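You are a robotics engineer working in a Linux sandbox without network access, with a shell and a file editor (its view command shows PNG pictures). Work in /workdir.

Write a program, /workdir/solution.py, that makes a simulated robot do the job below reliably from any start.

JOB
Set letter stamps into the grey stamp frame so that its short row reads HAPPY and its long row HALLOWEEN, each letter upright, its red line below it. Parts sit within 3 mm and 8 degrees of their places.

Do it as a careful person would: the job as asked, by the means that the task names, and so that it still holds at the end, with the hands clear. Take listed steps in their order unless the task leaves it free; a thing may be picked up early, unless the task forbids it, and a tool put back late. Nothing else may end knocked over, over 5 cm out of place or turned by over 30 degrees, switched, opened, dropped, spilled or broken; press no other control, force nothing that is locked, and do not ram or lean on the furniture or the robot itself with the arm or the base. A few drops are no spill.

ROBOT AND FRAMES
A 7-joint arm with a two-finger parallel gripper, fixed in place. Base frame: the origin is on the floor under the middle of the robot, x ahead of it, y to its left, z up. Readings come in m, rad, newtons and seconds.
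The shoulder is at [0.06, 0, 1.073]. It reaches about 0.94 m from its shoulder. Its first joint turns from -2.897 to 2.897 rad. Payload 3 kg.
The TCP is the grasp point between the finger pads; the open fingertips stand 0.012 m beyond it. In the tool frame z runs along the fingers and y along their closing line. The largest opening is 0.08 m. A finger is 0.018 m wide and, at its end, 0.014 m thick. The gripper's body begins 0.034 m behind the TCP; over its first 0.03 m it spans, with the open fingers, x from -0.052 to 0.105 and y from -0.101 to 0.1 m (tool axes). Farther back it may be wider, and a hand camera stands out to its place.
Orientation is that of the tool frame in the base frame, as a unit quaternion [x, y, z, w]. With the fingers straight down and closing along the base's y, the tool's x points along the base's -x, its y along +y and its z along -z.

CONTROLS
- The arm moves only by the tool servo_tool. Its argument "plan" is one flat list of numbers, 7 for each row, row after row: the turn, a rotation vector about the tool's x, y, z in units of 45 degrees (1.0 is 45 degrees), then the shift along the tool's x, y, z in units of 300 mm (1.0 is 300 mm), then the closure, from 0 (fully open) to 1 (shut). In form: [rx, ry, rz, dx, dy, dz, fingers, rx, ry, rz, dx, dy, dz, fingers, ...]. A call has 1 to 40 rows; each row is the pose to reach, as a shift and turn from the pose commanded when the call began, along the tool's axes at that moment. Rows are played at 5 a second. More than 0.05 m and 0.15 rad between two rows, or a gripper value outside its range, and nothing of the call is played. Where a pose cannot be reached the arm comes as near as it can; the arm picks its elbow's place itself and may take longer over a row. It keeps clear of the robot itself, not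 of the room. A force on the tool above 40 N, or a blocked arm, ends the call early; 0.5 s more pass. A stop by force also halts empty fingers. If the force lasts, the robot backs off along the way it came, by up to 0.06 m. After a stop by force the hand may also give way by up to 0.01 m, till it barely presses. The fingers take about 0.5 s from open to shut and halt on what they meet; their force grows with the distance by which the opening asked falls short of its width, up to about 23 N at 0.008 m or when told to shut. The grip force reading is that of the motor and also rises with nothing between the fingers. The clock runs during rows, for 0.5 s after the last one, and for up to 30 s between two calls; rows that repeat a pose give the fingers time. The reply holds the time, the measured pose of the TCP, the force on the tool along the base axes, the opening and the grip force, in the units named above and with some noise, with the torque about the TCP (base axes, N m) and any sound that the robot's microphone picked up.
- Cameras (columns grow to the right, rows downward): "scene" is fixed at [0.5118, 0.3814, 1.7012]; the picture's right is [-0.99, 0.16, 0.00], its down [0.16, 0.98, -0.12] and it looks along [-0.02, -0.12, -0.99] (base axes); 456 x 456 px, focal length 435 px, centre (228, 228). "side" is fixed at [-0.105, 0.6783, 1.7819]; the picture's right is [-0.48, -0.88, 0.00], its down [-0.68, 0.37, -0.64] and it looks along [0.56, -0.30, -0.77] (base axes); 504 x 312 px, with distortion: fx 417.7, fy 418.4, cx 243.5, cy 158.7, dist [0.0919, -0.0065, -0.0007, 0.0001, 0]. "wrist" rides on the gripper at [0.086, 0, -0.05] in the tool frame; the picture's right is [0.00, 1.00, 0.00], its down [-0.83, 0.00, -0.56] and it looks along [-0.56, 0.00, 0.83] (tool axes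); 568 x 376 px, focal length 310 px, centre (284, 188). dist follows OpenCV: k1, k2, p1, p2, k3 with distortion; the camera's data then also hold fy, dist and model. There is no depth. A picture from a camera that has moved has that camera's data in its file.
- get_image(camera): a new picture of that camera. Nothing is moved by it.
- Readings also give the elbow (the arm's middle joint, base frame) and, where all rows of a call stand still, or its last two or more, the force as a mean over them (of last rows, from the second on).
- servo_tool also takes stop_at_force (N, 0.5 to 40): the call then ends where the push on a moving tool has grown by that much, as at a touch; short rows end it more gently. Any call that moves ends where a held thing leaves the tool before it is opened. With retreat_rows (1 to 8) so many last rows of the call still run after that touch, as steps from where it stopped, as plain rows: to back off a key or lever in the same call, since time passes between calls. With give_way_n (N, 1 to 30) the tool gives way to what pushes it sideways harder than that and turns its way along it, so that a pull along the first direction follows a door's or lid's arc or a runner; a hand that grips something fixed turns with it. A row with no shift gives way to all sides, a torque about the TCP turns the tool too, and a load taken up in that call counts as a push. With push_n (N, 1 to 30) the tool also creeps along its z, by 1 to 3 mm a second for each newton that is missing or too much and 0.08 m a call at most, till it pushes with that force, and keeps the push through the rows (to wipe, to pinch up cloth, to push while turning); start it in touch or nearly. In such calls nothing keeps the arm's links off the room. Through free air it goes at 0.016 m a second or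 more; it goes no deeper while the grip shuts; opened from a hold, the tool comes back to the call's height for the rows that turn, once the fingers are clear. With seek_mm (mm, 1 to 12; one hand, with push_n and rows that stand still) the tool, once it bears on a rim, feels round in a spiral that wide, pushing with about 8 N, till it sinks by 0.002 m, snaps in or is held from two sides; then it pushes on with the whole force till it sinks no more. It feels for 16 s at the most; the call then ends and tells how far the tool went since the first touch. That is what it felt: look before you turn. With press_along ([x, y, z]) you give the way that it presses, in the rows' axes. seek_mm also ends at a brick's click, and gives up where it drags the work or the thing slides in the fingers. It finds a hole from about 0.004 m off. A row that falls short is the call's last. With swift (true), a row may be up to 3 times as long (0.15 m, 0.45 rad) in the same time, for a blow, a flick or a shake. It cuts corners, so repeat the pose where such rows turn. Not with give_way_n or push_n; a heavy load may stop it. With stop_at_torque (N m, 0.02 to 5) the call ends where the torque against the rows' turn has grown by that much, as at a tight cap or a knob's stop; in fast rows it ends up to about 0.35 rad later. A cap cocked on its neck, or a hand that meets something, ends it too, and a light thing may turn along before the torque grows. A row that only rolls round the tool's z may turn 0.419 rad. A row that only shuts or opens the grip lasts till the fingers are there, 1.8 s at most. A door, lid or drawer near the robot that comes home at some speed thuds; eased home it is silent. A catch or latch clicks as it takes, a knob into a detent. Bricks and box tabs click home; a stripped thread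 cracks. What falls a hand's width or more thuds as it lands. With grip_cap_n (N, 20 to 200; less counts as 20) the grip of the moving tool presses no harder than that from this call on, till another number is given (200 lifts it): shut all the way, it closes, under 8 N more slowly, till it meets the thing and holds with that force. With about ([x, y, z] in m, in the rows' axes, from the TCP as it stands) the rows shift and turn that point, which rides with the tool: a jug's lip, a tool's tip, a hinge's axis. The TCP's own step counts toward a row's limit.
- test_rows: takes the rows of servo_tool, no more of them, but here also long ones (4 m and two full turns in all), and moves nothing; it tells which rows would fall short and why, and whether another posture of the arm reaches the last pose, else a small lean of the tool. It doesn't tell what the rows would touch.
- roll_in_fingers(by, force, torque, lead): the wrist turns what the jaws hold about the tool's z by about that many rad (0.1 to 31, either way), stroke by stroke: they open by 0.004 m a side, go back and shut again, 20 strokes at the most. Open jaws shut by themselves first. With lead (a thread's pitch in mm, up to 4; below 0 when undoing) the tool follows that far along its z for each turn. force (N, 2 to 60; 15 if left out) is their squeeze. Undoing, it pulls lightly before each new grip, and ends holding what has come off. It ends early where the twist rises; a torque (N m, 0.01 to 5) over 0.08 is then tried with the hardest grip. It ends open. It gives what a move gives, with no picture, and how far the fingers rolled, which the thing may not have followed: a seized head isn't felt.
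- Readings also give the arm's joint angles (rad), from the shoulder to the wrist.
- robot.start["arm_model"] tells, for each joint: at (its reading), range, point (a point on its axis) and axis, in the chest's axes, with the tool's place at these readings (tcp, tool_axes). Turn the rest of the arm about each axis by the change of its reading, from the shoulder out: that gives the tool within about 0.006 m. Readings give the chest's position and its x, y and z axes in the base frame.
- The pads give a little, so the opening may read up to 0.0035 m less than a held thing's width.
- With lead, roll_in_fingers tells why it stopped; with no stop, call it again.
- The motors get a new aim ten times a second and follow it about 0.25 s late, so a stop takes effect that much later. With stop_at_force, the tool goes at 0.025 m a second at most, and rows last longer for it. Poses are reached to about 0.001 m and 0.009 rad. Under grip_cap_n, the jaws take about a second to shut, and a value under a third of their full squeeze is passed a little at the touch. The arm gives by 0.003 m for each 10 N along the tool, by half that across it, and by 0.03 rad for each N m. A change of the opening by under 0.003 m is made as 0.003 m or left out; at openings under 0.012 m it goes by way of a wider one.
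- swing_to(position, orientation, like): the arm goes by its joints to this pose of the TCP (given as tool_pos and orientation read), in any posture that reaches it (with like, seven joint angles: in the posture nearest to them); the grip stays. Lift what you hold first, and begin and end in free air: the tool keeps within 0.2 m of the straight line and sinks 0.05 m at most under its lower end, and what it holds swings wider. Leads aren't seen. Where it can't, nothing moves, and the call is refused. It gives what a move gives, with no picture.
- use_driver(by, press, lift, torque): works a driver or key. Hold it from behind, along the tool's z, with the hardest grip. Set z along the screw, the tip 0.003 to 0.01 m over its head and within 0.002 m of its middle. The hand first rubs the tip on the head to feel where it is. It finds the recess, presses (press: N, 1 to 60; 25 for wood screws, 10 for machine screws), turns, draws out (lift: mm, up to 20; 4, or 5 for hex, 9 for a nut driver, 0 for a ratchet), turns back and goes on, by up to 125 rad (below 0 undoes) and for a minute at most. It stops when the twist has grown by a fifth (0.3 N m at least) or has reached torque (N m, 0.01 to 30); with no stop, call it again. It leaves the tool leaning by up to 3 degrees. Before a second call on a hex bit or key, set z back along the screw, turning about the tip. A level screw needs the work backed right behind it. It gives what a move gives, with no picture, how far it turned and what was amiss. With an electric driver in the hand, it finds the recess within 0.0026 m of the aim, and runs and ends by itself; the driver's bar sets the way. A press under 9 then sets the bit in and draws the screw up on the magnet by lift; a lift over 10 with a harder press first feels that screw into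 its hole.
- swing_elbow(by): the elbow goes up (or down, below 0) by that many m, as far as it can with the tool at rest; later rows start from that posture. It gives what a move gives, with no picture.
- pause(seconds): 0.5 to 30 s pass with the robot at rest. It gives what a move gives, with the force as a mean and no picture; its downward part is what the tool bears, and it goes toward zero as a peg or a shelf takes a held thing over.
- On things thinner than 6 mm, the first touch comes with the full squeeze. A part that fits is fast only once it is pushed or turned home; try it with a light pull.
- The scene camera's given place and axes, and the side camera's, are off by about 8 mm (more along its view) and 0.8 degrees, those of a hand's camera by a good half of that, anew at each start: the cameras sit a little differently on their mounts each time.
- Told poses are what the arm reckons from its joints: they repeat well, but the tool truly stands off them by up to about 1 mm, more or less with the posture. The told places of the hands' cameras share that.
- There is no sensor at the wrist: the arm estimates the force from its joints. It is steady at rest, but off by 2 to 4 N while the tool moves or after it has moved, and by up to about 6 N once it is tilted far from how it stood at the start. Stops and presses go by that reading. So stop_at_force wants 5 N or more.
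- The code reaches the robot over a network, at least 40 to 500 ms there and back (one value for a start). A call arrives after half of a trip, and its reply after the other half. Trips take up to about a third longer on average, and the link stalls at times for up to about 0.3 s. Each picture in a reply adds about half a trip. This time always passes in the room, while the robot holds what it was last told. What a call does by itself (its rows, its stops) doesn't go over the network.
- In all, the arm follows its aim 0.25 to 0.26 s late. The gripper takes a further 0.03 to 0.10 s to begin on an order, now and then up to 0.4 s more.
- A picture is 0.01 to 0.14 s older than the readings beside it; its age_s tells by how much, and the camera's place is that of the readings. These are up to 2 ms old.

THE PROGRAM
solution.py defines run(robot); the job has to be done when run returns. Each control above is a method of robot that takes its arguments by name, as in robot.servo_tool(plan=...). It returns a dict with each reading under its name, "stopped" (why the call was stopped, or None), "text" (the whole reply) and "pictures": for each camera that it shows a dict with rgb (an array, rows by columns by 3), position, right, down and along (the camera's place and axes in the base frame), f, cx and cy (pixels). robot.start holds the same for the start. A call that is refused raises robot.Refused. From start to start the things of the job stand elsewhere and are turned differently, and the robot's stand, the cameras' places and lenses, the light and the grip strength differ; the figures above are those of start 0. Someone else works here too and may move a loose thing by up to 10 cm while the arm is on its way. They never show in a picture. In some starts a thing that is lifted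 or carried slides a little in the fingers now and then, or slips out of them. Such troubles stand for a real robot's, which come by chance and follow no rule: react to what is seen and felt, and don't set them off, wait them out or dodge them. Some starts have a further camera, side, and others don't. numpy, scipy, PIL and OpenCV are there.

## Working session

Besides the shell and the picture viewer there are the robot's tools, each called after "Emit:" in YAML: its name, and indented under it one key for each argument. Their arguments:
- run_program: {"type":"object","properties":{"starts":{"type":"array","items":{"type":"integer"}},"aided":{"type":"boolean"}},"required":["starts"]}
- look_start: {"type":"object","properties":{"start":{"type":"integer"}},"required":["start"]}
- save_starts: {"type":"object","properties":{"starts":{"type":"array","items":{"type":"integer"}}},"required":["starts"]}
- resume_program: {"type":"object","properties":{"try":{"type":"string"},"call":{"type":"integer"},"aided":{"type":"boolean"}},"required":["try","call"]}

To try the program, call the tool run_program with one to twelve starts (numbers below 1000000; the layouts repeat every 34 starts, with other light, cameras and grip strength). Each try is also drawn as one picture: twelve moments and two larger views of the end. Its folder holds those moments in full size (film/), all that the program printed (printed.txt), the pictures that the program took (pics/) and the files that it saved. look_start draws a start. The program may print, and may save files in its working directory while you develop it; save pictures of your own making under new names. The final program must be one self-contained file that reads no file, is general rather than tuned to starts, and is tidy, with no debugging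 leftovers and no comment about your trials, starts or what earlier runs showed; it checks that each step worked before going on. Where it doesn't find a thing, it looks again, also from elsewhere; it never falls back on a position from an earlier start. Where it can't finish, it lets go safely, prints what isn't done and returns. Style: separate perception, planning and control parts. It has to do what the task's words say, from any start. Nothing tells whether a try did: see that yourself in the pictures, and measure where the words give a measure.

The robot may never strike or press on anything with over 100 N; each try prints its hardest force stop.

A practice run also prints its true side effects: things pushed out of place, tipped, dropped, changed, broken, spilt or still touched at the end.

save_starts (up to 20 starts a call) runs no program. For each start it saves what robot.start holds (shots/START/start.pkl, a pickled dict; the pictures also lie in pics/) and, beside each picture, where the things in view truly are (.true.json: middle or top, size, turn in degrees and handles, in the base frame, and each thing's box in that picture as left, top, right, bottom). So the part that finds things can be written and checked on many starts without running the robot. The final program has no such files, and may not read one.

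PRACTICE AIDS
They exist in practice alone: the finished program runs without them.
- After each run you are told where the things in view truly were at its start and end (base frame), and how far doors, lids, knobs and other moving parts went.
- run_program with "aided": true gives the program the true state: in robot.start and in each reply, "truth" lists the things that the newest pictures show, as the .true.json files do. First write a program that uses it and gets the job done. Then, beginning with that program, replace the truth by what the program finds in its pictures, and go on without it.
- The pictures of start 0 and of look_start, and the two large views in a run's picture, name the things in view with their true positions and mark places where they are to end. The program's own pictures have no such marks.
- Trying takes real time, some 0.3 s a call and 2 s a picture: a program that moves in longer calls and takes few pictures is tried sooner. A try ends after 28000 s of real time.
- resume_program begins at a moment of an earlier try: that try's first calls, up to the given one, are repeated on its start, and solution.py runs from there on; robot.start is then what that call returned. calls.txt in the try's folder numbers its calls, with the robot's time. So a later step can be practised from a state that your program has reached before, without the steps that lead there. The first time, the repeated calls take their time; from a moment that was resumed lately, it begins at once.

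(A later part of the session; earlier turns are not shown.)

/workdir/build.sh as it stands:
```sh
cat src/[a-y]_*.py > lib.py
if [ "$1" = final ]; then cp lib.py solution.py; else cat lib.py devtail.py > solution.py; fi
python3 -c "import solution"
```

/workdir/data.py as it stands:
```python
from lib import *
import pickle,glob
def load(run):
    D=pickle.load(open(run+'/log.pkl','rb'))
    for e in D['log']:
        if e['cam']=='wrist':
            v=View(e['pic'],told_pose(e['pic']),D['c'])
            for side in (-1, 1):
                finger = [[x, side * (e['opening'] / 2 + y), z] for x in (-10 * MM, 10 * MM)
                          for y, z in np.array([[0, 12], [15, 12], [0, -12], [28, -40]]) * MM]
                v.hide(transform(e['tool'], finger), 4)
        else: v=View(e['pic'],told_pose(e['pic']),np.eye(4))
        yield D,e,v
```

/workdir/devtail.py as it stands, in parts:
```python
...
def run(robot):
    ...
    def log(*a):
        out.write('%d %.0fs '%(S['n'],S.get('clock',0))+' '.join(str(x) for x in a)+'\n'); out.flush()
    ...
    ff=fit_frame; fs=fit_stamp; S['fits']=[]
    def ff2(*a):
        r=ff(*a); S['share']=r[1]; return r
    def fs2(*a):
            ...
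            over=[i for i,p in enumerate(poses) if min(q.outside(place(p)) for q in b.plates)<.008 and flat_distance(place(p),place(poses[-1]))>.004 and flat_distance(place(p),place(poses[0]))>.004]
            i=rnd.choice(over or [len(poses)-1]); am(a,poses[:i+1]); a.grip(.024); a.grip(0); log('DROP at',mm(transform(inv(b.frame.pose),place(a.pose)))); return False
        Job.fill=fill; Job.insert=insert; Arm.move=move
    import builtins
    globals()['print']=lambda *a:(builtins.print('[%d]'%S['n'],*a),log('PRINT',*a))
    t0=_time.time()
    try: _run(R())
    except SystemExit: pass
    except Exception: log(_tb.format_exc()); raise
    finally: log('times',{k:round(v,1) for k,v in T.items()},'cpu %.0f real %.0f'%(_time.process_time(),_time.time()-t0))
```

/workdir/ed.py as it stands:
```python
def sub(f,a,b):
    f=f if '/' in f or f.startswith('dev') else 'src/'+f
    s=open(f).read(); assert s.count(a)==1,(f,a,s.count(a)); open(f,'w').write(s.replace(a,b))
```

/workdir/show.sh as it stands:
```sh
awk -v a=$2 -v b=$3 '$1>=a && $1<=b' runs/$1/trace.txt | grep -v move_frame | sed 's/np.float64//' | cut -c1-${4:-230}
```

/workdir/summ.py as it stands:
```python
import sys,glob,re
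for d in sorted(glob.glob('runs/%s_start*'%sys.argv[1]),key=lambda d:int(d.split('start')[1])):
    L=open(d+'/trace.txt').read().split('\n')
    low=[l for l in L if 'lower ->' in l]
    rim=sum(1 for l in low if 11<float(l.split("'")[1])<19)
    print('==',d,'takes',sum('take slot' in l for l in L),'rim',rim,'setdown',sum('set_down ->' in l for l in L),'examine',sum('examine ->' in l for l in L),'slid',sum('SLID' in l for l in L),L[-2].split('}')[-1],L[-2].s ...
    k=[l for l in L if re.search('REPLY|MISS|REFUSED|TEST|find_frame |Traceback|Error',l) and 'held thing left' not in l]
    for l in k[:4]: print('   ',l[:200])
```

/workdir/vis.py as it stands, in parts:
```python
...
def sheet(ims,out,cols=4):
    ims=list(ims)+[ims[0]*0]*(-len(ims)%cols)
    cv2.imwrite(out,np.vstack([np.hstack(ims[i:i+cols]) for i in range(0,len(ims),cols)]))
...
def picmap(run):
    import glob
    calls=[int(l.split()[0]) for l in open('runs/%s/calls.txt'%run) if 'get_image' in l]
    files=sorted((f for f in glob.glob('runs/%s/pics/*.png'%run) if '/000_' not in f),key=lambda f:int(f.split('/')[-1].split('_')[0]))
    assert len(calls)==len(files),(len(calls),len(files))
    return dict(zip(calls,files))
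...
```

Emit:
run_program:
  starts: [12,23,30,31,32,33]
  aided: true

```text
start 12: the program crashed; ended at 95 s after 50 calls; force stops 0; side effects: letter h2 is still touched; picture: runs/017_start12/film.png
truly, at the start (base frame, m): stamp frame middle [0.467, 0.373, 0.748], turned -45.0 degrees; letter h stamp middle [0.287, 0.277, 0.757], turned 33.0 degrees; letter a stamp middle [0.563, 0.5, 0.757], turned -106.0 degrees; letter p stamp middle [0.311, 0.339, 0.757], turned -53.0 degrees; letter p stamp middle [0.628, 0.116, 0.764], turned -45.0 degrees; letter y stamp middle [0.328, 0.656, 0.757], turned -162.0 degrees; letter h stamp middle [0.691, 0.355, 0.757], turned -64.0 degrees; letter a stamp middle [0.745, 0.292, 0.757], turned 33.0 degrees; letter l stamp middle [0.392, 0.646, 0.757], turned 102.0 degrees; letter l stamp middle [0.661, 0.149, 0.764], turned -45.0 degrees; letter o stamp middle [0.289, 0.522, 0.764], turned -45.0 degrees; letter w stamp middle [0.372, 0.262, 0.757], turned 118.0 degrees; letter e stamp middle [0.153, 0.39, 0.757], turned -10.0 degrees; letter e stamp middle [0.493, 0.492, 0.757], turned -25.0 degrees; letter n stamp middle [0.628, 0.182, 0.764], turned 135.0 degrees; letter t stamp middle [0.255, 0.489, 0.764], turned -45.0 degrees
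truly, at the end (base frame, m): stamp frame middle [0.467, 0.373, 0.748], turned -45.0 degrees; letter h stamp middle [0.287, 0.277, 0.757], turned 33.0 degrees; letter a stamp middle [0.563, 0.5, 0.757], turned -106.0 degrees; letter p stamp middle [0.311, 0.339, 0.757], turned -53.0 degrees; letter p stamp middle [0.628, 0.116, 0.764], turned -45.0 degrees; letter y stamp middle [0.328, 0.656, 0.757], turned -162.0 degrees; letter h stamp middle [0.449, 0.43, 0.815], turned -45.0 degrees; letter a stamp middle [0.745, 0.292, 0.757], turned 33.0 degrees; letter l stamp middle [0.392, 0.646, 0.757], turned 102.0 degrees; letter l stamp middle [0.661, 0.149, 0.764], turned -45.0 degrees; letter o stamp middle [0.289, 0.522, 0.764], turned -45.0 degrees; letter w stamp middle [0.372, 0.262, 0.757], turned 118.0 degrees; letter e stamp middle [0.153, 0.39, 0.757], turned -10.0 degrees; letter e stamp middle [0.493, 0.492, 0.757], turned -25.0 degrees; letter n stamp middle [0.628, 0.182, 0.764], turned 135.0 degrees; left stamp rack middle [0.289, 0.522, 0.751], turned -45.0 degrees
Traceback (most recent call last):
  File "solution.py", line 1953, in run
    try: _run(R())
         ~~~~^^^^^
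  File "solution.py", line 1857, in run
    step()
    ~~~~^^
  File "solution.py", line 1833, in do
    self.fill(slot)
    ~~~~~~~~~^^^^^^
  File "solution.py", line 1941, in fill
    return jf(j,k)
  File "solution.py", line 1825, in fill
    if slot not in self.bench.open_slots() or not self.advance(slot):
                                                  ~~~~~~~~~~~~^^^^^^
  File "solution.py", line 1814, in advance
    if stamp.letter == TEXT[slot] and suits_slot(self.hold) and self.insert(slot):
                                                                ~~~~~~~~~~~^^^^^^
  File "solution.py", line 1943, in insert
    S['drop']=k in drops; drops.discard(k); return ji(j,k)
                                                   ~~^^^^^
  File "solution.py", line 1891, in w
    t=_time.process_time(); r=f(*a,**k); T[name]=T.get(name,0)+_time.process_time()-t
                              ~^^^^^^^^
  File "solution.py", line 1747, in insert
    if not self.track_frame(self.check_hold()):
           ~~~~~~~~~~~~~~~~^^^^^^^^^^^^^^^^^^^
  File "solution.py", line 1649, in track_frame
    pose, share = fit_frame(view, bench.frame.pose, filled=bench.filled_slots())
                  ~~~~~~~~~^^^^^^^^^^^^^^^^^^^^^^^^^^^^^^^^^^^^^^^^^^^^^^^^^^^^^
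TypeError: run.<locals>.ff2() got an unexpected keyword argument 'filled'

start 23: the program crashed; ended at 98 s after 54 calls; force stops 0; side effects: letter h1 is still touched; picture: runs/017_start23/film.png
truly, at the start (base frame, m): stamp frame middle [0.442, 0.426, 0.748], turned -44.0 degrees; letter h stamp middle [0.568, 0.463, 0.757], turned -55.0 degrees; letter a stamp middle [0.341, 0.672, 0.757], turned 74.0 degrees; letter p stamp middle [0.194, 0.445, 0.757], turned 85.0 degrees; letter p stamp middle [0.593, 0.151, 0.764], turned -45.0 degrees; letter y stamp middle [0.157, 0.416, 0.757], turned -4.0 degrees; letter h stamp middle [0.66, 0.309, 0.757], turned 12.0 degrees; letter a stamp middle [0.37, 0.274, 0.757], turned -173.0 degrees; letter l stamp middle [0.38, 0.345, 0.757], turned -53.0 degrees; letter l stamp middle [0.626, 0.185, 0.764], turned -45.0 degrees; letter o stamp middle [0.253, 0.557, 0.764], turned -45.0 degrees; letter w stamp middle [0.421, 0.2, 0.757], turned -179.0 degrees; letter e stamp middle [0.242, 0.382, 0.757], turned 60.0 degrees; letter e stamp middle [0.453, 0.262, 0.757], turned 127.0 degrees; letter n stamp middle [0.593, 0.218, 0.764], turned 135.0 degrees; letter t stamp middle [0.22, 0.524, 0.764], turned -45.0 degrees
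truly, at the end (base frame, m): stamp frame middle [0.442, 0.426, 0.748], turned -44.0 degrees; letter h stamp middle [0.422, 0.484, 0.814], turned -44.0 degrees; letter a stamp middle [0.341, 0.672, 0.757], turned 74.0 degrees; letter p stamp middle [0.194, 0.445, 0.757], turned 85.0 degrees; letter p stamp middle [0.593, 0.151, 0.764], turned -45.0 degrees; letter y stamp middle [0.157, 0.416, 0.757], turned -4.0 degrees; letter h stamp middle [0.66, 0.309, 0.757], turned 12.0 degrees; letter a stamp middle [0.37, 0.274, 0.757], turned -173.0 degrees; letter l stamp middle [0.38, 0.345, 0.757], turned -53.0 degrees; letter l stamp middle [0.626, 0.185, 0.764], turned -45.0 degrees; letter o stamp middle [0.253, 0.557, 0.764], turned -45.0 degrees; letter w stamp middle [0.421, 0.2, 0.757], turned -179.0 degrees; letter e stamp middle [0.242, 0.382, 0.757], turned 60.0 degrees; letter e stamp middle [0.453, 0.262, 0.757], turned 127.0 degrees; letter n stamp middle [0.593, 0.218, 0.764], turned 135.0 degrees; left stamp rack middle [0.253, 0.557, 0.751], turned -45.0 degrees
Traceback (most recent call last):
  File "solution.py", line 1953, in run
    try: _run(R())
         ~~~~^^^^^
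  File "solution.py", line 1857, in run
    step()
    ~~~~^^
  File "solution.py", line 1833, in do
    self.fill(slot)
    ~~~~~~~~~^^^^^^
  File "solution.py", line 1941, in fill
    return jf(j,k)
  File "solution.py", line 1825, in fill
    if slot not in self.bench.open_slots() or not self.advance(slot):
                                                  ~~~~~~~~~~~~^^^^^^
  File "solution.py", line 1814, in advance
    if stamp.letter == TEXT[slot] and suits_slot(self.hold) and self.insert(slot):
                                                                ~~~~~~~~~~~^^^^^^
  File "solution.py", line 1943, in insert
    S['drop']=k in drops; drops.discard(k); return ji(j,k)
                                                   ~~^^^^^
  File "solution.py", line 1891, in w
    t=_time.process_time(); r=f(*a,**k); T[name]=T.get(name,0)+_time.process_time()-t
                              ~^^^^^^^^
  File "solution.py", line 1747, in insert
    if not self.track_frame(self.check_hold()):
           ~~~~~~~~~~~~~~~~^^^^^^^^^^^^^^^^^^^
  File "solution.py", line 1649, in track_frame
    pose, share = fit_frame(view, bench.frame.pose, filled=bench.filled_slots())
                  ~~~~~~~~~^^^^^^^^^^^^^^^^^^^^^^^^^^^^^^^^^^^^^^^^^^^^^^^^^^^^^
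TypeError: run.<locals>.ff2() got an unexpected keyword argument 'filled'

start 30: the program crashed; ended at 89 s after 46 calls; force stops 0; side effects: letter h2 is still touched; picture: runs/017_start30/film.png
truly, at the start (base frame, m): stamp frame middle [0.444, 0.479, 0.748], turned -45.0 degrees; letter h stamp middle [0.168, 0.47, 0.757], turned -153.0 degrees; letter a stamp middle [0.311, 0.36, 0.757], turned -16.0 degrees; letter p stamp middle [0.351, 0.43, 0.757], turned 80.0 degrees; letter p stamp middle [0.593, 0.222, 0.764], turned -45.0 degrees; letter y stamp middle [0.488, 0.637, 0.757], turned -6.0 degrees; letter h stamp middle [0.476, 0.226, 0.757], turned -53.0 degrees; letter a stamp middle [0.545, 0.125, 0.757], turned -58.0 degrees; letter l stamp middle [0.269, 0.496, 0.757], turned 161.0 degrees; letter l stamp middle [0.626, 0.255, 0.764], turned -45.0 degrees; letter o stamp middle [0.247, 0.626, 0.764], turned -48.0 degrees; letter w stamp middle [0.365, 0.293, 0.757], turned 178.0 degrees; letter e stamp middle [0.582, 0.556, 0.757], turned 136.0 degrees; letter e stamp middle [0.533, 0.186, 0.757], turned -100.0 degrees; letter n stamp middle [0.593, 0.288, 0.764], turned 135.0 degrees; letter s stamp middle [0.559, 0.255, 0.764], turned -45.0 degrees
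truly, at the end (base frame, m): stamp frame middle [0.444, 0.479, 0.748], turned -45.0 degrees; letter h stamp middle [0.168, 0.47, 0.757], turned -153.0 degrees; letter a stamp middle [0.311, 0.36, 0.757], turned -16.0 degrees; letter p stamp middle [0.351, 0.43, 0.757], turned 80.0 degrees; letter p stamp middle [0.593, 0.222, 0.764], turned -45.0 degrees; letter y stamp middle [0.488, 0.637, 0.757], turned -6.0 degrees; letter h stamp middle [0.427, 0.538, 0.814], turned -45.0 degrees; letter a stamp middle [0.545, 0.125, 0.757], turned -58.0 degrees; letter l stamp middle [0.269, 0.496, 0.757], turned 161.0 degrees; letter l stamp middle [0.626, 0.255, 0.764], turned -45.0 degrees; letter o stamp middle [0.247, 0.626, 0.764], turned -48.0 degrees; letter w stamp middle [0.365, 0.293, 0.757], turned 178.0 degrees; letter e stamp middle [0.582, 0.556, 0.757], turned 136.0 degrees; letter e stamp middle [0.533, 0.186, 0.757], turned -100.0 degrees; letter n stamp middle [0.593, 0.288, 0.764], turned 135.0 degrees; left stamp rack middle [0.247, 0.626, 0.751], turned -48.0 degrees
Traceback (most recent call last):
  File "solution.py", line 1953, in run
    try: _run(R())
         ~~~~^^^^^
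  File "solution.py", line 1857, in run
    step()
    ~~~~^^
  File "solution.py", line 1833, in do
    self.fill(slot)
    ~~~~~~~~~^^^^^^
  File "solution.py", line 1941, in fill
    return jf(j,k)
  File "solution.py", line 1825, in fill
    if slot not in self.bench.open_slots() or not self.advance(slot):
                                                  ~~~~~~~~~~~~^^^^^^
  File "solution.py", line 1814, in advance
    if stamp.letter == TEXT[slot] and suits_slot(self.hold) and self.insert(slot):
                                                                ~~~~~~~~~~~^^^^^^
  File "solution.py", line 1943, in insert
    S['drop']=k in drops; drops.discard(k); return ji(j,k)
                                                   ~~^^^^^
  File "solution.py", line 1891, in w
    t=_time.process_time(); r=f(*a,**k); T[name]=T.get(name,0)+_time.process_time()-t
                              ~^^^^^^^^
  File "solution.py", line 1747, in insert
    if not self.track_frame(self.check_hold()):
           ~~~~~~~~~~~~~~~~^^^^^^^^^^^^^^^^^^^
  File "solution.py", line 1649, in track_frame
    pose, share = fit_frame(view, bench.frame.pose, filled=bench.filled_slots())
                  ~~~~~~~~~^^^^^^^^^^^^^^^^^^^^^^^^^^^^^^^^^^^^^^^^^^^^^^^^^^^^^
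TypeError: run.<locals>.ff2() got an unexpected keyword argument 'filled'

start 31: the program crashed; ended at 106 s after 56 calls; force stops 0; side effects: letter h1 is still touched; picture: runs/017_start31/film.png
truly, at the start (base frame, m): stamp frame middle [0.449, 0.422, 0.748], turned -47.0 degrees; letter h stamp middle [0.569, 0.443, 0.757], turned -153.0 degrees; letter a stamp middle [0.298, 0.427, 0.757], turned 14.0 degrees; letter p stamp middle [0.419, 0.703, 0.757], turned 104.0 degrees; letter p stamp middle [0.637, 0.186, 0.764], turned -44.0 degrees; letter y stamp middle [0.37, 0.28, 0.757], turned -161.0 degrees; letter h stamp middle [0.587, 0.55, 0.757], turned -134.0 degrees; letter a stamp middle [0.525, 0.123, 0.757], turned -112.0 degrees; letter l stamp middle [0.52, 0.535, 0.757], turned -99.0 degrees; letter l stamp middle [0.669, 0.219, 0.764], turned -44.0 degrees; letter o stamp middle [0.272, 0.594, 0.764], turned -43.0 degrees; letter w stamp middle [0.46, 0.264, 0.757], turned -168.0 degrees; letter e stamp middle [0.475, 0.689, 0.757], turned 0.0 degrees; letter e stamp middle [0.773, 0.272, 0.757], turned 116.0 degrees; letter n stamp middle [0.636, 0.252, 0.764], turned 136.0 degrees; letter s stamp middle [0.603, 0.219, 0.764], turned -44.0 degrees
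truly, at the end (base frame, m): stamp frame middle [0.449, 0.422, 0.748], turned -47.0 degrees; letter h stamp middle [0.433, 0.48, 0.814], turned -48.0 degrees; letter a stamp middle [0.298, 0.427, 0.757], turned 14.0 degrees; letter p stamp middle [0.419, 0.703, 0.757], turned 104.0 degrees; letter p stamp middle [0.637, 0.186, 0.764], turned -44.0 degrees; letter y stamp middle [0.37, 0.28, 0.757], turned -161.0 degrees; letter h stamp middle [0.587, 0.55, 0.757], turned -134.0 degrees; letter a stamp middle [0.525, 0.123, 0.757], turned -112.0 degrees; letter l stamp middle [0.52, 0.535, 0.757], turned -99.0 degrees; letter l stamp middle [0.669, 0.219, 0.764], turned -44.0 degrees; letter o stamp middle [0.272, 0.594, 0.764], turned -43.0 degrees; letter w stamp middle [0.46, 0.264, 0.757], turned -168.0 degrees; letter e stamp middle [0.475, 0.689, 0.757], turned 0.0 degrees; letter e stamp middle [0.773, 0.272, 0.757], turned 116.0 degrees; letter n stamp middle [0.636, 0.252, 0.764], turned 136.0 degrees; left stamp rack middle [0.272, 0.594, 0.751], turned -43.0 degrees
Traceback (most recent call last):
  File "solution.py", line 1953, in run
    try: _run(R())
         ~~~~^^^^^
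  File "solution.py", line 1857, in run
    step()
    ~~~~^^
  File "solution.py", line 1833, in do
    self.fill(slot)
    ~~~~~~~~~^^^^^^
  File "solution.py", line 1941, in fill
    return jf(j,k)
  File "solution.py", line 1825, in fill
    if slot not in self.bench.open_slots() or not self.advance(slot):
                                                  ~~~~~~~~~~~~^^^^^^
  File "solution.py", line 1814, in advance
    if stamp.letter == TEXT[slot] and suits_slot(self.hold) and self.insert(slot):
                                                                ~~~~~~~~~~~^^^^^^
  File "solution.py", line 1943, in insert
    S['drop']=k in drops; drops.discard(k); return ji(j,k)
                                                   ~~^^^^^
  File "solution.py", line 1891, in w
    t=_time.process_time(); r=f(*a,**k); T[name]=T.get(name,0)+_time.process_time()-t
                              ~^^^^^^^^
  File "solution.py", line 1747, in insert
    if not self.track_frame(self.check_hold()):
           ~~~~~~~~~~~~~~~~^^^^^^^^^^^^^^^^^^^
  File "solution.py", line 1649, in track_frame
    pose, share = fit_frame(view, bench.frame.pose, filled=bench.filled_slots())
                  ~~~~~~~~~^^^^^^^^^^^^^^^^^^^^^^^^^^^^^^^^^^^^^^^^^^^^^^^^^^^^^
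TypeError: run.<locals>.ff2() got an unexpected keyword argument 'filled'

start 32: the program crashed; ended at 135 s after 56 calls; force stops 0; side effects: letter h2 is still touched; picture: runs/017_start32/film.png
truly, at the start (base frame, m): stamp frame middle [0.574, 0.474, 0.748], turned -36.0 degrees; letter h stamp middle [0.66, 0.583, 0.757], turned -113.0 degrees; letter a stamp middle [0.408, 0.41, 0.757], turned 146.0 degrees; letter p stamp middle [0.331, 0.69, 0.757], turned 65.0 degrees; letter p stamp middle [0.734, 0.222, 0.764], turned -45.0 degrees; letter y stamp middle [0.473, 0.377, 0.757], turned 68.0 degrees; letter h stamp middle [0.387, 0.459, 0.757], turned -117.0 degrees; letter a stamp middle [0.583, 0.215, 0.757], turned -90.0 degrees; letter l stamp middle [0.56, 0.682, 0.757], turned -173.0 degrees; letter l stamp middle [0.767, 0.255, 0.764], turned -45.0 degrees; letter o stamp middle [0.395, 0.628, 0.764], turned -45.0 degrees; letter w stamp middle [0.54, 0.268, 0.757], turned -159.0 degrees; letter e stamp middle [0.291, 0.465, 0.757], turned -52.0 degrees; letter e stamp middle [0.717, 0.126, 0.757], turned -94.0 degrees; letter n stamp middle [0.734, 0.288, 0.764], turned 135.0 degrees; letter t stamp middle [0.361, 0.595, 0.764], turned -45.0 degrees
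truly, at the end (base frame, m): stamp frame middle [0.574, 0.474, 0.748], turned -36.0 degrees; letter h stamp middle [0.66, 0.583, 0.757], turned -113.0 degrees; letter a stamp middle [0.408, 0.41, 0.757], turned 146.0 degrees; letter p stamp middle [0.331, 0.69, 0.757], turned 65.0 degrees; letter p stamp middle [0.734, 0.222, 0.764], turned -45.0 degrees; letter y stamp middle [0.473, 0.377, 0.757], turned 68.0 degrees; letter h stamp middle [0.546, 0.527, 0.814], turned -35.0 degrees; letter a stamp middle [0.583, 0.215, 0.757], turned -90.0 degrees; letter l stamp middle [0.56, 0.682, 0.757], turned -173.0 degrees; letter l stamp middle [0.767, 0.255, 0.764], turned -45.0 degrees; letter o stamp middle [0.395, 0.628, 0.764], turned -45.0 degrees; letter w stamp middle [0.54, 0.268, 0.757], turned -159.0 degrees; letter e stamp middle [0.291, 0.465, 0.757], turned -52.0 degrees; letter e stamp middle [0.717, 0.126, 0.757], turned -94.0 degrees; letter n stamp middle [0.734, 0.288, 0.764], turned 135.0 degrees; left stamp rack middle [0.395, 0.628, 0.751], turned -45.0 degrees
Traceback (most recent call last):
  File "solution.py", line 1953, in run
    try: _run(R())
         ~~~~^^^^^
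  File "solution.py", line 1857, in run
    step()
    ~~~~^^
  File "solution.py", line 1833, in do
    self.fill(slot)
    ~~~~~~~~~^^^^^^
  File "solution.py", line 1941, in fill
    return jf(j,k)
  File "solution.py", line 1825, in fill
    if slot not in self.bench.open_slots() or not self.advance(slot):
                                                  ~~~~~~~~~~~~^^^^^^
  File "solution.py", line 1814, in advance
    if stamp.letter == TEXT[slot] and suits_slot(self.hold) and self.insert(slot):
                                                                ~~~~~~~~~~~^^^^^^
  File "solution.py", line 1943, in insert
    S['drop']=k in drops; drops.discard(k); return ji(j,k)
                                                   ~~^^^^^
  File "solution.py", line 1891, in w
    t=_time.process_time(); r=f(*a,**k); T[name]=T.get(name,0)+_time.process_time()-t
                              ~^^^^^^^^
  File "solution.py", line 1747, in insert
    if not self.track_frame(self.check_hold()):
           ~~~~~~~~~~~~~~~~^^^^^^^^^^^^^^^^^^^
  File "solution.py", line 1649, in track_frame
    pose, share = fit_frame(view, bench.frame.pose, filled=bench.filled_slots())
                  ~~~~~~~~~^^^^^^^^^^^^^^^^^^^^^^^^^^^^^^^^^^^^^^^^^^^^^^^^^^^^^
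TypeError: run.<locals>.ff2() got an unexpected keyword argument 'filled'

start 33: the program crashed; ended at 103 s after 54 calls; force stops 0; side effects: letter a2 is still touched; picture: runs/017_start33/film.png
truly, at the start (base frame, m): stamp frame middle [0.447, 0.491, 0.748], turned -43.0 degrees; letter h stamp middle [0.119, 0.588, 0.757], turned 122.0 degrees; letter a stamp middle [0.334, 0.748, 0.757], turned 144.0 degrees; letter p stamp middle [0.323, 0.392, 0.757], turned 94.0 degrees; letter p stamp middle [0.593, 0.222, 0.764], turned -45.0 degrees; letter y stamp middle [0.164, 0.496, 0.757], turned 35.0 degrees; letter h stamp middle [0.655, 0.521, 0.757], turned 31.0 degrees; letter a stamp middle [0.788, 0.281, 0.757], turned 22.0 degrees; letter l stamp middle [0.357, 0.444, 0.757], turned 133.0 degrees; letter l stamp middle [0.626, 0.255, 0.764], turned -45.0 degrees; letter o stamp middle [0.253, 0.628, 0.764], turned -45.0 degrees; letter w stamp middle [0.294, 0.361, 0.757], turned 52.0 degrees; letter e stamp middle [0.415, 0.672, 0.757], turned 20.0 degrees; letter e stamp middle [0.379, 0.362, 0.757], turned -151.0 degrees; letter n stamp middle [0.593, 0.288, 0.764], turned 135.0 degrees; letter t stamp middle [0.22, 0.595, 0.764], turned -45.0 degrees
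truly, at the end (base frame, m): stamp frame middle [0.447, 0.491, 0.748], turned -43.0 degrees; letter h stamp middle [0.119, 0.588, 0.757], turned 122.0 degrees; letter a stamp middle [0.334, 0.748, 0.757], turned 144.0 degrees; letter p stamp middle [0.323, 0.392, 0.757], turned 94.0 degrees; letter p stamp middle [0.593, 0.222, 0.764], turned -45.0 degrees; letter y stamp middle [0.164, 0.496, 0.757], turned 35.0 degrees; letter h stamp middle [0.655, 0.521, 0.757], turned 31.0 degrees; letter a stamp middle [0.447, 0.53, 0.813], turned -44.0 degrees; letter l stamp middle [0.357, 0.444, 0.757], turned 133.0 degrees; letter l stamp middle [0.626, 0.255, 0.764], turned -45.0 degrees; letter o stamp middle [0.253, 0.628, 0.764], turned -45.0 degrees; letter w stamp middle [0.294, 0.361, 0.757], turned 52.0 degrees; letter e stamp middle [0.415, 0.672, 0.757], turned 20.0 degrees; letter e stamp middle [0.379, 0.362, 0.757], turned -151.0 degrees; letter n stamp middle [0.593, 0.288, 0.764], turned 135.0 degrees; left stamp rack middle [0.253, 0.628, 0.751], turned -45.0 degrees
Traceback (most recent call last):
  File "solution.py", line 1953, in run
    try: _run(R())
         ~~~~^^^^^
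  File "solution.py", line 1857, in run
    step()
    ~~~~^^
  File "solution.py", line 1833, in do
    self.fill(slot)
    ~~~~~~~~~^^^^^^
  File "solution.py", line 1941, in fill
    return jf(j,k)
  File "solution.py", line 1825, in fill
    if slot not in self.bench.open_slots() or not self.advance(slot):
                                                  ~~~~~~~~~~~~^^^^^^
  File "solution.py", line 1814, in advance
    if stamp.letter == TEXT[slot] and suits_slot(self.hold) and self.insert(slot):
                                                                ~~~~~~~~~~~^^^^^^
  File "solution.py", line 1943, in insert
    S['drop']=k in drops; drops.discard(k); return ji(j,k)
                                                   ~~^^^^^
  File "solution.py", line 1891, in w
    t=_time.process_time(); r=f(*a,**k); T[name]=T.get(name,0)+_time.process_time()-t
                              ~^^^^^^^^
  File "solution.py", line 1747, in insert
    if not self.track_frame(self.check_hold()):
           ~~~~~~~~~~~~~~~~^^^^^^^^^^^^^^^^^^^
  File "solution.py", line 1649, in track_frame
    pose, share = fit_frame(view, bench.frame.pose, filled=bench.filled_slots())
                  ~~~~~~~~~^^^^^^^^^^^^^^^^^^^^^^^^^^^^^^^^^^^^^^^^^^^^^^^^^^^^^
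TypeError: run.<locals>.ff2() got an unexpected keyword argument 'filled'
```

```bash
cd /workdir && python3 - <<'E'
from ed import sub
sub('devtail.py','''    def ff2(*a):
        r=ff(*a);''','''    def ff2(*a,**k):
        r=ff(*a,**k);''')
sub('devtail.py',"log(_tb.format_exc()); raise","log(_tb.format_exc()); builtins.print('CRASH',_tb.format_exc()[-200:])")
E
sh build.sh
```

```text
(no output)
```

Emit:
run_program:
  starts: [12,23,30,31,32,33]
  aided: true

```text
start 12: the program ran to its end; ended at 509 s after 243 calls; force stops 0; side effects: none; picture: runs/018_start12/film.png
truly, at the start (base frame, m): stamp frame middle [0.467, 0.373, 0.748], turned -45.0 degrees; letter h stamp middle [0.287, 0.277, 0.757], turned 33.0 degrees; letter a stamp middle [0.563, 0.5, 0.757], turned -106.0 degrees; letter p stamp middle [0.311, 0.339, 0.757], turned -53.0 degrees; letter p stamp middle [0.628, 0.116, 0.764], turned -45.0 degrees; letter y stamp middle [0.328, 0.656, 0.757], turned -162.0 degrees; letter h stamp middle [0.691, 0.355, 0.757], turned -64.0 degrees; letter a stamp middle [0.745, 0.292, 0.757], turned 33.0 degrees; letter l stamp middle [0.392, 0.646, 0.757], turned 102.0 degrees; letter l stamp middle [0.661, 0.149, 0.764], turned -45.0 degrees; letter o stamp middle [0.289, 0.522, 0.764], turned -45.0 degrees; letter w stamp middle [0.372, 0.262, 0.757], turned 118.0 degrees; letter e stamp middle [0.153, 0.39, 0.757], turned -10.0 degrees; letter e stamp middle [0.493, 0.492, 0.757], turned -25.0 degrees; letter n stamp middle [0.628, 0.182, 0.764], turned 135.0 degrees; letter t stamp middle [0.255, 0.489, 0.764], turned -45.0 degrees
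truly, at the end (base frame, m): stamp frame middle [0.467, 0.373, 0.748], turned -45.0 degrees; letter h stamp middle [0.287, 0.277, 0.757], turned 33.0 degrees; letter a stamp middle [0.469, 0.411, 0.758], turned -46.0 degrees; letter p stamp middle [0.584, 0.428, 0.757], turned -50.0 degrees; letter p stamp middle [0.506, 0.373, 0.758], turned -45.0 degrees; letter y stamp middle [0.526, 0.354, 0.758], turned -45.0 degrees; letter h stamp middle [0.449, 0.431, 0.758], turned -44.0 degrees; letter a stamp middle [0.396, 0.416, 0.758], turned -45.0 degrees; letter l stamp middle [0.392, 0.646, 0.757], turned 102.0 degrees; letter l stamp middle [0.445, 0.225, 0.757], turned -60.0 degrees; letter o stamp middle [0.441, 0.402, 0.766], turned -27.0 degrees; letter w stamp middle [0.372, 0.262, 0.757], turned 118.0 degrees; letter e stamp middle [0.153, 0.39, 0.757], turned -10.0 degrees; letter e stamp middle [0.493, 0.492, 0.757], turned -25.0 degrees; letter n stamp middle [0.628, 0.182, 0.764], turned 135.0 degrees; letter s stamp middle [0.595, 0.149, 0.764], turned -45.0 degrees
[66] At letter 2 (A) of HAPPY: the stamp slipped out of the fingers.
[138] At letter 2 (A) of HALLOWEEN: the stamp slipped out of the fingers.
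[184] At letter 5 (O) of HALLOWEEN: the stamp slipped out of the fingers.
[243] Not done: letter 3 (P) of HAPPY is not set.
[243] Not done: letter 1 (H) of HALLOWEEN is not set.
[243] Not done: letter 3 (L) of HALLOWEEN is not set.
[243] Not done: letter 4 (L) of HALLOWEEN is not set.
[243] Not done: letter 5 (O) of HALLOWEEN is not set.
[243] Not done: letter 6 (W) of HALLOWEEN is not set.
[243] Not done: letter 7 (E) of HALLOWEEN is not set.
[243] Not done: letter 8 (E) of HALLOWEEN is not set.
[243] Not done: letter 9 (N) of HALLOWEEN is not set.

start 23: the program ran to its end; ended at 715 s after 390 calls; force stops 0; side effects: none; picture: runs/018_start23/film.png
truly, at the start (base frame, m): stamp frame middle [0.442, 0.426, 0.748], turned -44.0 degrees; letter h stamp middle [0.568, 0.463, 0.757], turned -55.0 degrees; letter a stamp middle [0.341, 0.672, 0.757], turned 74.0 degrees; letter p stamp middle [0.194, 0.445, 0.757], turned 85.0 degrees; letter p stamp middle [0.593, 0.151, 0.764], turned -45.0 degrees; letter y stamp middle [0.157, 0.416, 0.757], turned -4.0 degrees; letter h stamp middle [0.66, 0.309, 0.757], turned 12.0 degrees; letter a stamp middle [0.37, 0.274, 0.757], turned -173.0 degrees; letter l stamp middle [0.38, 0.345, 0.757], turned -53.0 degrees; letter l stamp middle [0.626, 0.185, 0.764], turned -45.0 degrees; letter o stamp middle [0.253, 0.557, 0.764], turned -45.0 degrees; letter w stamp middle [0.421, 0.2, 0.757], turned -179.0 degrees; letter e stamp middle [0.242, 0.382, 0.757], turned 60.0 degrees; letter e stamp middle [0.453, 0.262, 0.757], turned 127.0 degrees; letter n stamp middle [0.593, 0.218, 0.764], turned 135.0 degrees; letter t stamp middle [0.22, 0.524, 0.764], turned -45.0 degrees
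truly, at the end (base frame, m): stamp frame middle [0.442, 0.426, 0.748], turned -44.0 degrees; letter h stamp middle [0.423, 0.484, 0.758], turned -44.0 degrees; letter a stamp middle [0.37, 0.467, 0.758], turned -44.0 degrees; letter p stamp middle [0.462, 0.446, 0.758], turned -44.0 degrees; letter p stamp middle [0.481, 0.428, 0.758], turned -44.0 degrees; letter y stamp middle [0.5, 0.409, 0.758], turned -44.0 degrees; letter h stamp middle [0.35, 0.487, 0.758], turned -44.0 degrees; letter a stamp middle [0.442, 0.465, 0.758], turned -44.0 degrees; letter l stamp middle [0.389, 0.449, 0.758], turned -44.0 degrees; letter l stamp middle [0.409, 0.431, 0.758], turned -43.0 degrees; letter o stamp middle [0.428, 0.412, 0.758], turned -44.0 degrees; letter w stamp middle [0.448, 0.393, 0.758], turned -44.0 degrees; letter e stamp middle [0.487, 0.355, 0.758], turned -44.0 degrees; letter e stamp middle [0.467, 0.374, 0.758], turned -44.0 degrees; letter n stamp middle [0.507, 0.337, 0.758], turned -44.0 degrees; letter s stamp middle [0.559, 0.185, 0.764], turned -45.0 degrees
[100] At letter 4 (P) of HAPPY: the stamp slipped out of the fingers.
[111] At letter 4 (P) of HAPPY: the P is not where it stood.
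[171] At letter 3 (L) of HALLOWEEN: the stamp slipped out of the fingers.
[217] At letter 5 (O) of HALLOWEEN: the stamp slipped out of the fingers.
[313] At letter 8 (E) of HALLOWEEN: the stamp slipped out of the fingers.
[390] Done: the frame reads HAPPY / HALLOWEEN.

start 30: the program ran to its end; ended at 637 s after 347 calls; force stops 0; side effects: none; picture: runs/018_start30/film.png
truly, at the start (base frame, m): stamp frame middle [0.444, 0.479, 0.748], turned -45.0 degrees; letter h stamp middle [0.168, 0.47, 0.757], turned -153.0 degrees; letter a stamp middle [0.311, 0.36, 0.757], turned -16.0 degrees; letter p stamp middle [0.351, 0.43, 0.757], turned 80.0 degrees; letter p stamp middle [0.593, 0.222, 0.764], turned -45.0 degrees; letter y stamp middle [0.488, 0.637, 0.757], turned -6.0 degrees; letter h stamp middle [0.476, 0.226, 0.757], turned -53.0 degrees; letter a stamp middle [0.545, 0.125, 0.757], turned -58.0 degrees; letter l stamp middle [0.269, 0.496, 0.757], turned 161.0 degrees; letter l stamp middle [0.626, 0.255, 0.764], turned -45.0 degrees; letter o stamp middle [0.247, 0.626, 0.764], turned -48.0 degrees; letter w stamp middle [0.365, 0.293, 0.757], turned 178.0 degrees; letter e stamp middle [0.582, 0.556, 0.757], turned 136.0 degrees; letter e stamp middle [0.533, 0.186, 0.757], turned -100.0 degrees; letter n stamp middle [0.593, 0.288, 0.764], turned 135.0 degrees; letter s stamp middle [0.559, 0.255, 0.764], turned -45.0 degrees
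truly, at the end (base frame, m): stamp frame middle [0.444, 0.479, 0.748], turned -45.0 degrees; letter h stamp middle [0.353, 0.542, 0.758], turned -45.0 degrees; letter a stamp middle [0.372, 0.523, 0.758], turned -46.0 degrees; letter p stamp middle [0.483, 0.48, 0.758], turned -46.0 degrees; letter p stamp middle [0.463, 0.499, 0.758], turned -45.0 degrees; letter y stamp middle [0.502, 0.461, 0.758], turned -45.0 degrees; letter h stamp middle [0.426, 0.538, 0.758], turned -45.0 degrees; letter a stamp middle [0.445, 0.519, 0.758], turned -45.0 degrees; letter l stamp middle [0.392, 0.503, 0.758], turned -45.0 degrees; letter l stamp middle [0.411, 0.485, 0.758], turned -45.0 degrees; letter o stamp middle [0.43, 0.466, 0.758], turned -45.0 degrees; letter w stamp middle [0.449, 0.446, 0.758], turned -45.0 degrees; letter e stamp middle [0.468, 0.428, 0.758], turned -45.0 degrees; letter e stamp middle [0.488, 0.408, 0.758], turned -45.0 degrees; letter n stamp middle [0.506, 0.389, 0.758], turned -45.0 degrees; letter s stamp middle [0.559, 0.255, 0.764], turned -45.0 degrees
[78] At letter 3 (P) of HAPPY: the stamp slipped out of the fingers.
[170] At letter 3 (L) of HALLOWEEN: the stamp slipped out of the fingers.
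[215] At letter 4 (L) of HALLOWEEN: the stamp slipped out of the fingers.
[261] At letter 7 (E) of HALLOWEEN: the stamp slipped out of the fingers.
[320] At letter 8 (E) of HALLOWEEN: the E is not where it stood.
[347] Done: the frame reads HAPPY / HALLOWEEN.

start 31: the program ran to its end; ended at 852 s after 456 calls; force stops 0; side effects: none; picture: runs/018_start31/film.png
truly, at the start (base frame, m): stamp frame middle [0.449, 0.422, 0.748], turned -47.0 degrees; letter h stamp middle [0.569, 0.443, 0.757], turned -153.0 degrees; letter a stamp middle [0.298, 0.427, 0.757], turned 14.0 degrees; letter p stamp middle [0.419, 0.703, 0.757], turned 104.0 degrees; letter p stamp middle [0.637, 0.186, 0.764], turned -44.0 degrees; letter y stamp middle [0.37, 0.28, 0.757], turned -161.0 degrees; letter h stamp middle [0.587, 0.55, 0.757], turned -134.0 degrees; letter a stamp middle [0.525, 0.123, 0.757], turned -112.0 degrees; letter l stamp middle [0.52, 0.535, 0.757], turned -99.0 degrees; letter l stamp middle [0.669, 0.219, 0.764], turned -44.0 degrees; letter o stamp middle [0.272, 0.594, 0.764], turned -43.0 degrees; letter w stamp middle [0.46, 0.264, 0.757], turned -168.0 degrees; letter e stamp middle [0.475, 0.689, 0.757], turned 0.0 degrees; letter e stamp middle [0.773, 0.272, 0.757], turned 116.0 degrees; letter n stamp middle [0.636, 0.252, 0.764], turned 136.0 degrees; letter s stamp middle [0.603, 0.219, 0.764], turned -44.0 degrees
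truly, at the end (base frame, m): stamp frame middle [0.449, 0.422, 0.748], turned -48.0 degrees; letter h stamp middle [0.433, 0.481, 0.758], turned -48.0 degrees; letter a stamp middle [0.379, 0.468, 0.758], turned -49.0 degrees; letter p stamp middle [0.47, 0.441, 0.758], turned -48.0 degrees; letter p stamp middle [0.488, 0.421, 0.758], turned -48.0 degrees; letter y stamp middle [0.505, 0.401, 0.758], turned -47.0 degrees; letter h stamp middle [0.361, 0.488, 0.758], turned -48.0 degrees; letter a stamp middle [0.451, 0.461, 0.758], turned -48.0 degrees; letter l stamp middle [0.398, 0.448, 0.758], turned -48.0 degrees; letter l stamp middle [0.416, 0.429, 0.758], turned -48.0 degrees; letter o stamp middle [0.434, 0.409, 0.758], turned -48.0 degrees; letter w stamp middle [0.453, 0.389, 0.758], turned -48.0 degrees; letter e stamp middle [0.47, 0.369, 0.758], turned -48.0 degrees; letter e stamp middle [0.489, 0.349, 0.758], turned -48.0 degrees; letter n stamp middle [0.507, 0.329, 0.758], turned -48.0 degrees; letter s stamp middle [0.602, 0.218, 0.764], turned -45.0 degrees
[78] At letter 3 (P) of HAPPY: the stamp slipped out of the fingers.
[286] At letter 7 (E) of HALLOWEEN: the stamp slipped out of the fingers.
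[350] At letter 8 (E) of HALLOWEEN: the stamp slipped out of the fingers.
[395] At letter 9 (N) of HALLOWEEN: the stamp slipped out of the fingers.
[456] Done: the frame reads HAPPY / HALLOWEEN.

start 32: the program ran to its end; ended at 979 s after 424 calls; force stops 0; side effects: none; picture: runs/018_start32/film.png
truly, at the start (base frame, m): stamp frame middle [0.574, 0.474, 0.748], turned -36.0 degrees; letter h stamp middle [0.66, 0.583, 0.757], turned -113.0 degrees; letter a stamp middle [0.408, 0.41, 0.757], turned 146.0 degrees; letter p stamp middle [0.331, 0.69, 0.757], turned 65.0 degrees; letter p stamp middle [0.734, 0.222, 0.764], turned -45.0 degrees; letter y stamp middle [0.473, 0.377, 0.757], turned 68.0 degrees; letter h stamp middle [0.387, 0.459, 0.757], turned -117.0 degrees; letter a stamp middle [0.583, 0.215, 0.757], turned -90.0 degrees; letter l stamp middle [0.56, 0.682, 0.757], turned -173.0 degrees; letter l stamp middle [0.767, 0.255, 0.764], turned -45.0 degrees; letter o stamp middle [0.395, 0.628, 0.764], turned -45.0 degrees; letter w stamp middle [0.54, 0.268, 0.757], turned -159.0 degrees; letter e stamp middle [0.291, 0.465, 0.757], turned -52.0 degrees; letter e stamp middle [0.717, 0.126, 0.757], turned -94.0 degrees; letter n stamp middle [0.734, 0.288, 0.764], turned 135.0 degrees; letter t stamp middle [0.361, 0.595, 0.764], turned -45.0 degrees
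truly, at the end (base frame, m): stamp frame middle [0.574, 0.474, 0.748], turned -36.0 degrees; letter h stamp middle [0.475, 0.521, 0.758], turned -36.0 degrees; letter a stamp middle [0.568, 0.513, 0.758], turned -35.0 degrees; letter p stamp middle [0.612, 0.481, 0.758], turned -36.0 degrees; letter p stamp middle [0.59, 0.497, 0.758], turned -36.0 degrees; letter y stamp middle [0.634, 0.465, 0.758], turned -35.0 degrees; letter h stamp middle [0.546, 0.528, 0.758], turned -36.0 degrees; letter a stamp middle [0.496, 0.505, 0.758], turned -35.0 degrees; letter l stamp middle [0.54, 0.473, 0.758], turned -36.0 degrees; letter l stamp middle [0.518, 0.489, 0.758], turned -36.0 degrees; letter o stamp middle [0.562, 0.458, 0.758], turned -36.0 degrees; letter w stamp middle [0.584, 0.442, 0.758], turned -36.0 degrees; letter e stamp middle [0.606, 0.426, 0.758], turned -36.0 degrees; letter e stamp middle [0.627, 0.41, 0.758], turned -36.0 degrees; letter n stamp middle [0.65, 0.395, 0.758], turned -36.0 degrees; letter s stamp middle [0.701, 0.255, 0.764], turned -45.0 degrees
[70] At letter 2 (A) of HAPPY: the stamp slipped out of the fingers.
[171] At letter 5 (Y) of HAPPY: the stamp slipped out of the fingers.
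[229] At letter 3 (L) of HALLOWEEN: the stamp slipped out of the fingers.
[383] At letter 2 (A) of HALLOWEEN: the stamp slipped out of the fingers.
[424] Done: the frame reads HAPPY / HALLOWEEN.

start 33: the program ran to its end; ended at 681 s after 372 calls; force stops 0; side effects: none; picture: runs/018_start33/film.png
truly, at the start (base frame, m): stamp frame middle [0.447, 0.491, 0.748], turned -43.0 degrees; letter h stamp middle [0.119, 0.588, 0.757], turned 122.0 degrees; letter a stamp middle [0.334, 0.748, 0.757], turned 144.0 degrees; letter p stamp middle [0.323, 0.392, 0.757], turned 94.0 degrees; letter p stamp middle [0.593, 0.222, 0.764], turned -45.0 degrees; letter y stamp middle [0.164, 0.496, 0.757], turned 35.0 degrees; letter h stamp middle [0.655, 0.521, 0.757], turned 31.0 degrees; letter a stamp middle [0.788, 0.281, 0.757], turned 22.0 degrees; letter l stamp middle [0.357, 0.444, 0.757], turned 133.0 degrees; letter l stamp middle [0.626, 0.255, 0.764], turned -45.0 degrees; letter o stamp middle [0.253, 0.628, 0.764], turned -45.0 degrees; letter w stamp middle [0.294, 0.361, 0.757], turned 52.0 degrees; letter e stamp middle [0.415, 0.672, 0.757], turned 20.0 degrees; letter e stamp middle [0.379, 0.362, 0.757], turned -151.0 degrees; letter n stamp middle [0.593, 0.288, 0.764], turned 135.0 degrees; letter t stamp middle [0.22, 0.595, 0.764], turned -45.0 degrees
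truly, at the end (base frame, m): stamp frame middle [0.447, 0.491, 0.748], turned -43.0 degrees; letter h stamp middle [0.427, 0.548, 0.758], turned -44.0 degrees; letter a stamp middle [0.374, 0.532, 0.758], turned -44.0 degrees; letter p stamp middle [0.485, 0.492, 0.758], turned -44.0 degrees; letter p stamp middle [0.466, 0.511, 0.758], turned -43.0 degrees; letter y stamp middle [0.505, 0.474, 0.758], turned -43.0 degrees; letter h stamp middle [0.354, 0.55, 0.758], turned -43.0 degrees; letter a stamp middle [0.447, 0.529, 0.758], turned -43.0 degrees; letter l stamp middle [0.394, 0.513, 0.758], turned -43.0 degrees; letter l stamp middle [0.413, 0.495, 0.758], turned -43.0 degrees; letter o stamp middle [0.433, 0.476, 0.758], turned -43.0 degrees; letter w stamp middle [0.453, 0.457, 0.758], turned -44.0 degrees; letter e stamp middle [0.472, 0.439, 0.758], turned -43.0 degrees; letter e stamp middle [0.492, 0.421, 0.758], turned -43.0 degrees; letter n stamp middle [0.512, 0.402, 0.758], turned -44.0 degrees; letter s stamp middle [0.559, 0.255, 0.764], turned -45.0 degrees
[98] At letter 4 (P) of HAPPY: the stamp slipped out of the fingers.
[161] At letter 1 (H) of HALLOWEEN: the stamp slipped out of the fingers.
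[221] At letter 4 (L) of HALLOWEEN: the stamp slipped out of the fingers.
[267] At letter 6 (W) of HALLOWEEN: the stamp slipped out of the fingers.
[372] Done: the frame reads HAPPY / HALLOWEEN.
```

```bash
cd /workdir && python3 summ.py 018; sh show.sh 018_start12 184 243 210 | grep -v "move_frame\|__init__\|measure"; python3 - <<'E'
from vis import *
pm=picmap('018_start12'); ks=[k for k in pm if k>184]; print(ks)
sheet([cv2.imread(pm[k]) for k in (ks[0],ks[1],ks[-3],ks[-2])],'v/o12.png',2)
E
```

```text
== runs/018_start12 takes 12 rim 0 setdown 2 examine 3 slid 1  cpu 114 real 489 243 509s
== runs/018_start23 takes 20 rim 0 setdown 1 examine 6 slid 0  cpu 84 real 624 390 714s
== runs/018_start30 takes 20 rim 1 setdown 1 examine 5 slid 0  cpu 55 real 521 347 637s
== runs/018_start31 takes 25 rim 5 setdown 7 examine 6 slid 0  cpu 77 real 727 456 852s
== runs/018_start32 takes 23 rim 1 setdown 5 examine 5 slid 0  cpu 92 real 716 424 979s
== runs/018_start33 takes 21 rim 1 setdown 3 examine 4 slid 0  cpu 61 real 589 372 681s
184 325s PRINT At letter 5 (O) of HALLOWEEN: the stamp slipped out of the fingers.
190 337s   find_fallen -> ((0, 90), '0.79', [447.6, 398.6, 766.6], array([ 0.89, -0.44, -0.05]))
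190 337s   examine -> ([414.1, 410.9, 823.8], '?AABEEHHLLNPPRSTWY', 0, [('o', [0.441, 0.402, 0.766], -15.0, 90)])
190 337s take slot 9 P r0.581 tw-89 ln-0 z0.7758 sp217 op30 cost 1.40 [-0.0, 0.0, 8.0] p-0.0
196 360s   lower -> ('-0.5', False, [-0.7, 1.8, 0.8], 'foot off', [0.2, -0.1])
198 361s   take -> ('open', 0.0192, '[-0.0, -0.3, 8.1] p-0.0', [487.6, 392.8, 769.0], (-46.6), [('a', [0.469, 0.412, 0.758], -46.0, 0), ('p', [0.488, 0.392, 0.758], -46.0, 0), ('p', [0.506, 0.373, 0.758], -45.0
202 370s   lower -> ('2.4', True, [-0.8, -0.2, 1.2], 'foot off', [-0.2, 0.1])
203 371s   set_down -> r0.677 tw-90 ln-0 z0.7757 sp120
206 375s   survey -> ('?AABEEHHLLNPPRSTWY', 0)
206 375s take slot 9 L r0.528 tw178 ln-0 z0.7738 sp268 op30 cost 2.37 [4.0, 0.0, 6.0] p-0.0
214 402s   lower -> ('-0.2', False, [0.4, 0.6, 0.3], 'foot off', [-0.3, -0.0])
216 404s   take -> ('open', 0.0195, '[4.6, -0.3, 6.0] p-0.1', [434.3, 377.6, 768.1], (-46.3), [('l', [0.434, 0.378, 0.758], -46.0, 0), ('o', [0.441, 0.402, 0.766], -27.0, 90)])
220 412s   lower -> ('1.7', True, [-0.8, 1.4, 0.6], 'foot off', [-0.5, 0.3])
221 414s   set_down -> r0.442 tw180 ln-0 z0.7746 sp352
224 418s   survey -> ('?AABEEHHLLNPPRSTWY', 0)
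230 440s   check_frame -> [2, 5, 7, 8, 9, 10, 11, 12, 13]
236 473s   check_frame -> [2, 5, 7, 8, 9, 10, 11, 12, 13]
242 506s   check_frame -> [2, 5, 7, 8, 9, 10, 11, 12, 13]
243 509s PRINT Not done: letter 3 (P) of HAPPY is not set.
243 509s PRINT Not done: letter 1 (H) of HALLOWEEN is not set.
243 509s PRINT Not done: letter 3 (L) of HALLOWEEN is not set.
243 509s PRINT Not done: letter 4 (L) of HALLOWEEN is not set.
243 509s PRINT Not done: letter 5 (O) of HALLOWEEN is not set.
243 509s PRINT Not done: letter 6 (W) of HALLOWEEN is not set.
243 509s PRINT Not done: letter 7 (E) of HALLOWEEN is not set.
243 509s PRINT Not done: letter 8 (E) of HALLOWEEN is not set.
243 509s PRINT Not done: letter 9 (N) of HALLOWEEN is not set.
[186, 188, 190, 193, 195, 198, 201, 206, 209, 213, 216, 219, 224, 226, 228, 230, 232, 234, 236, 238, 240, 242]
```

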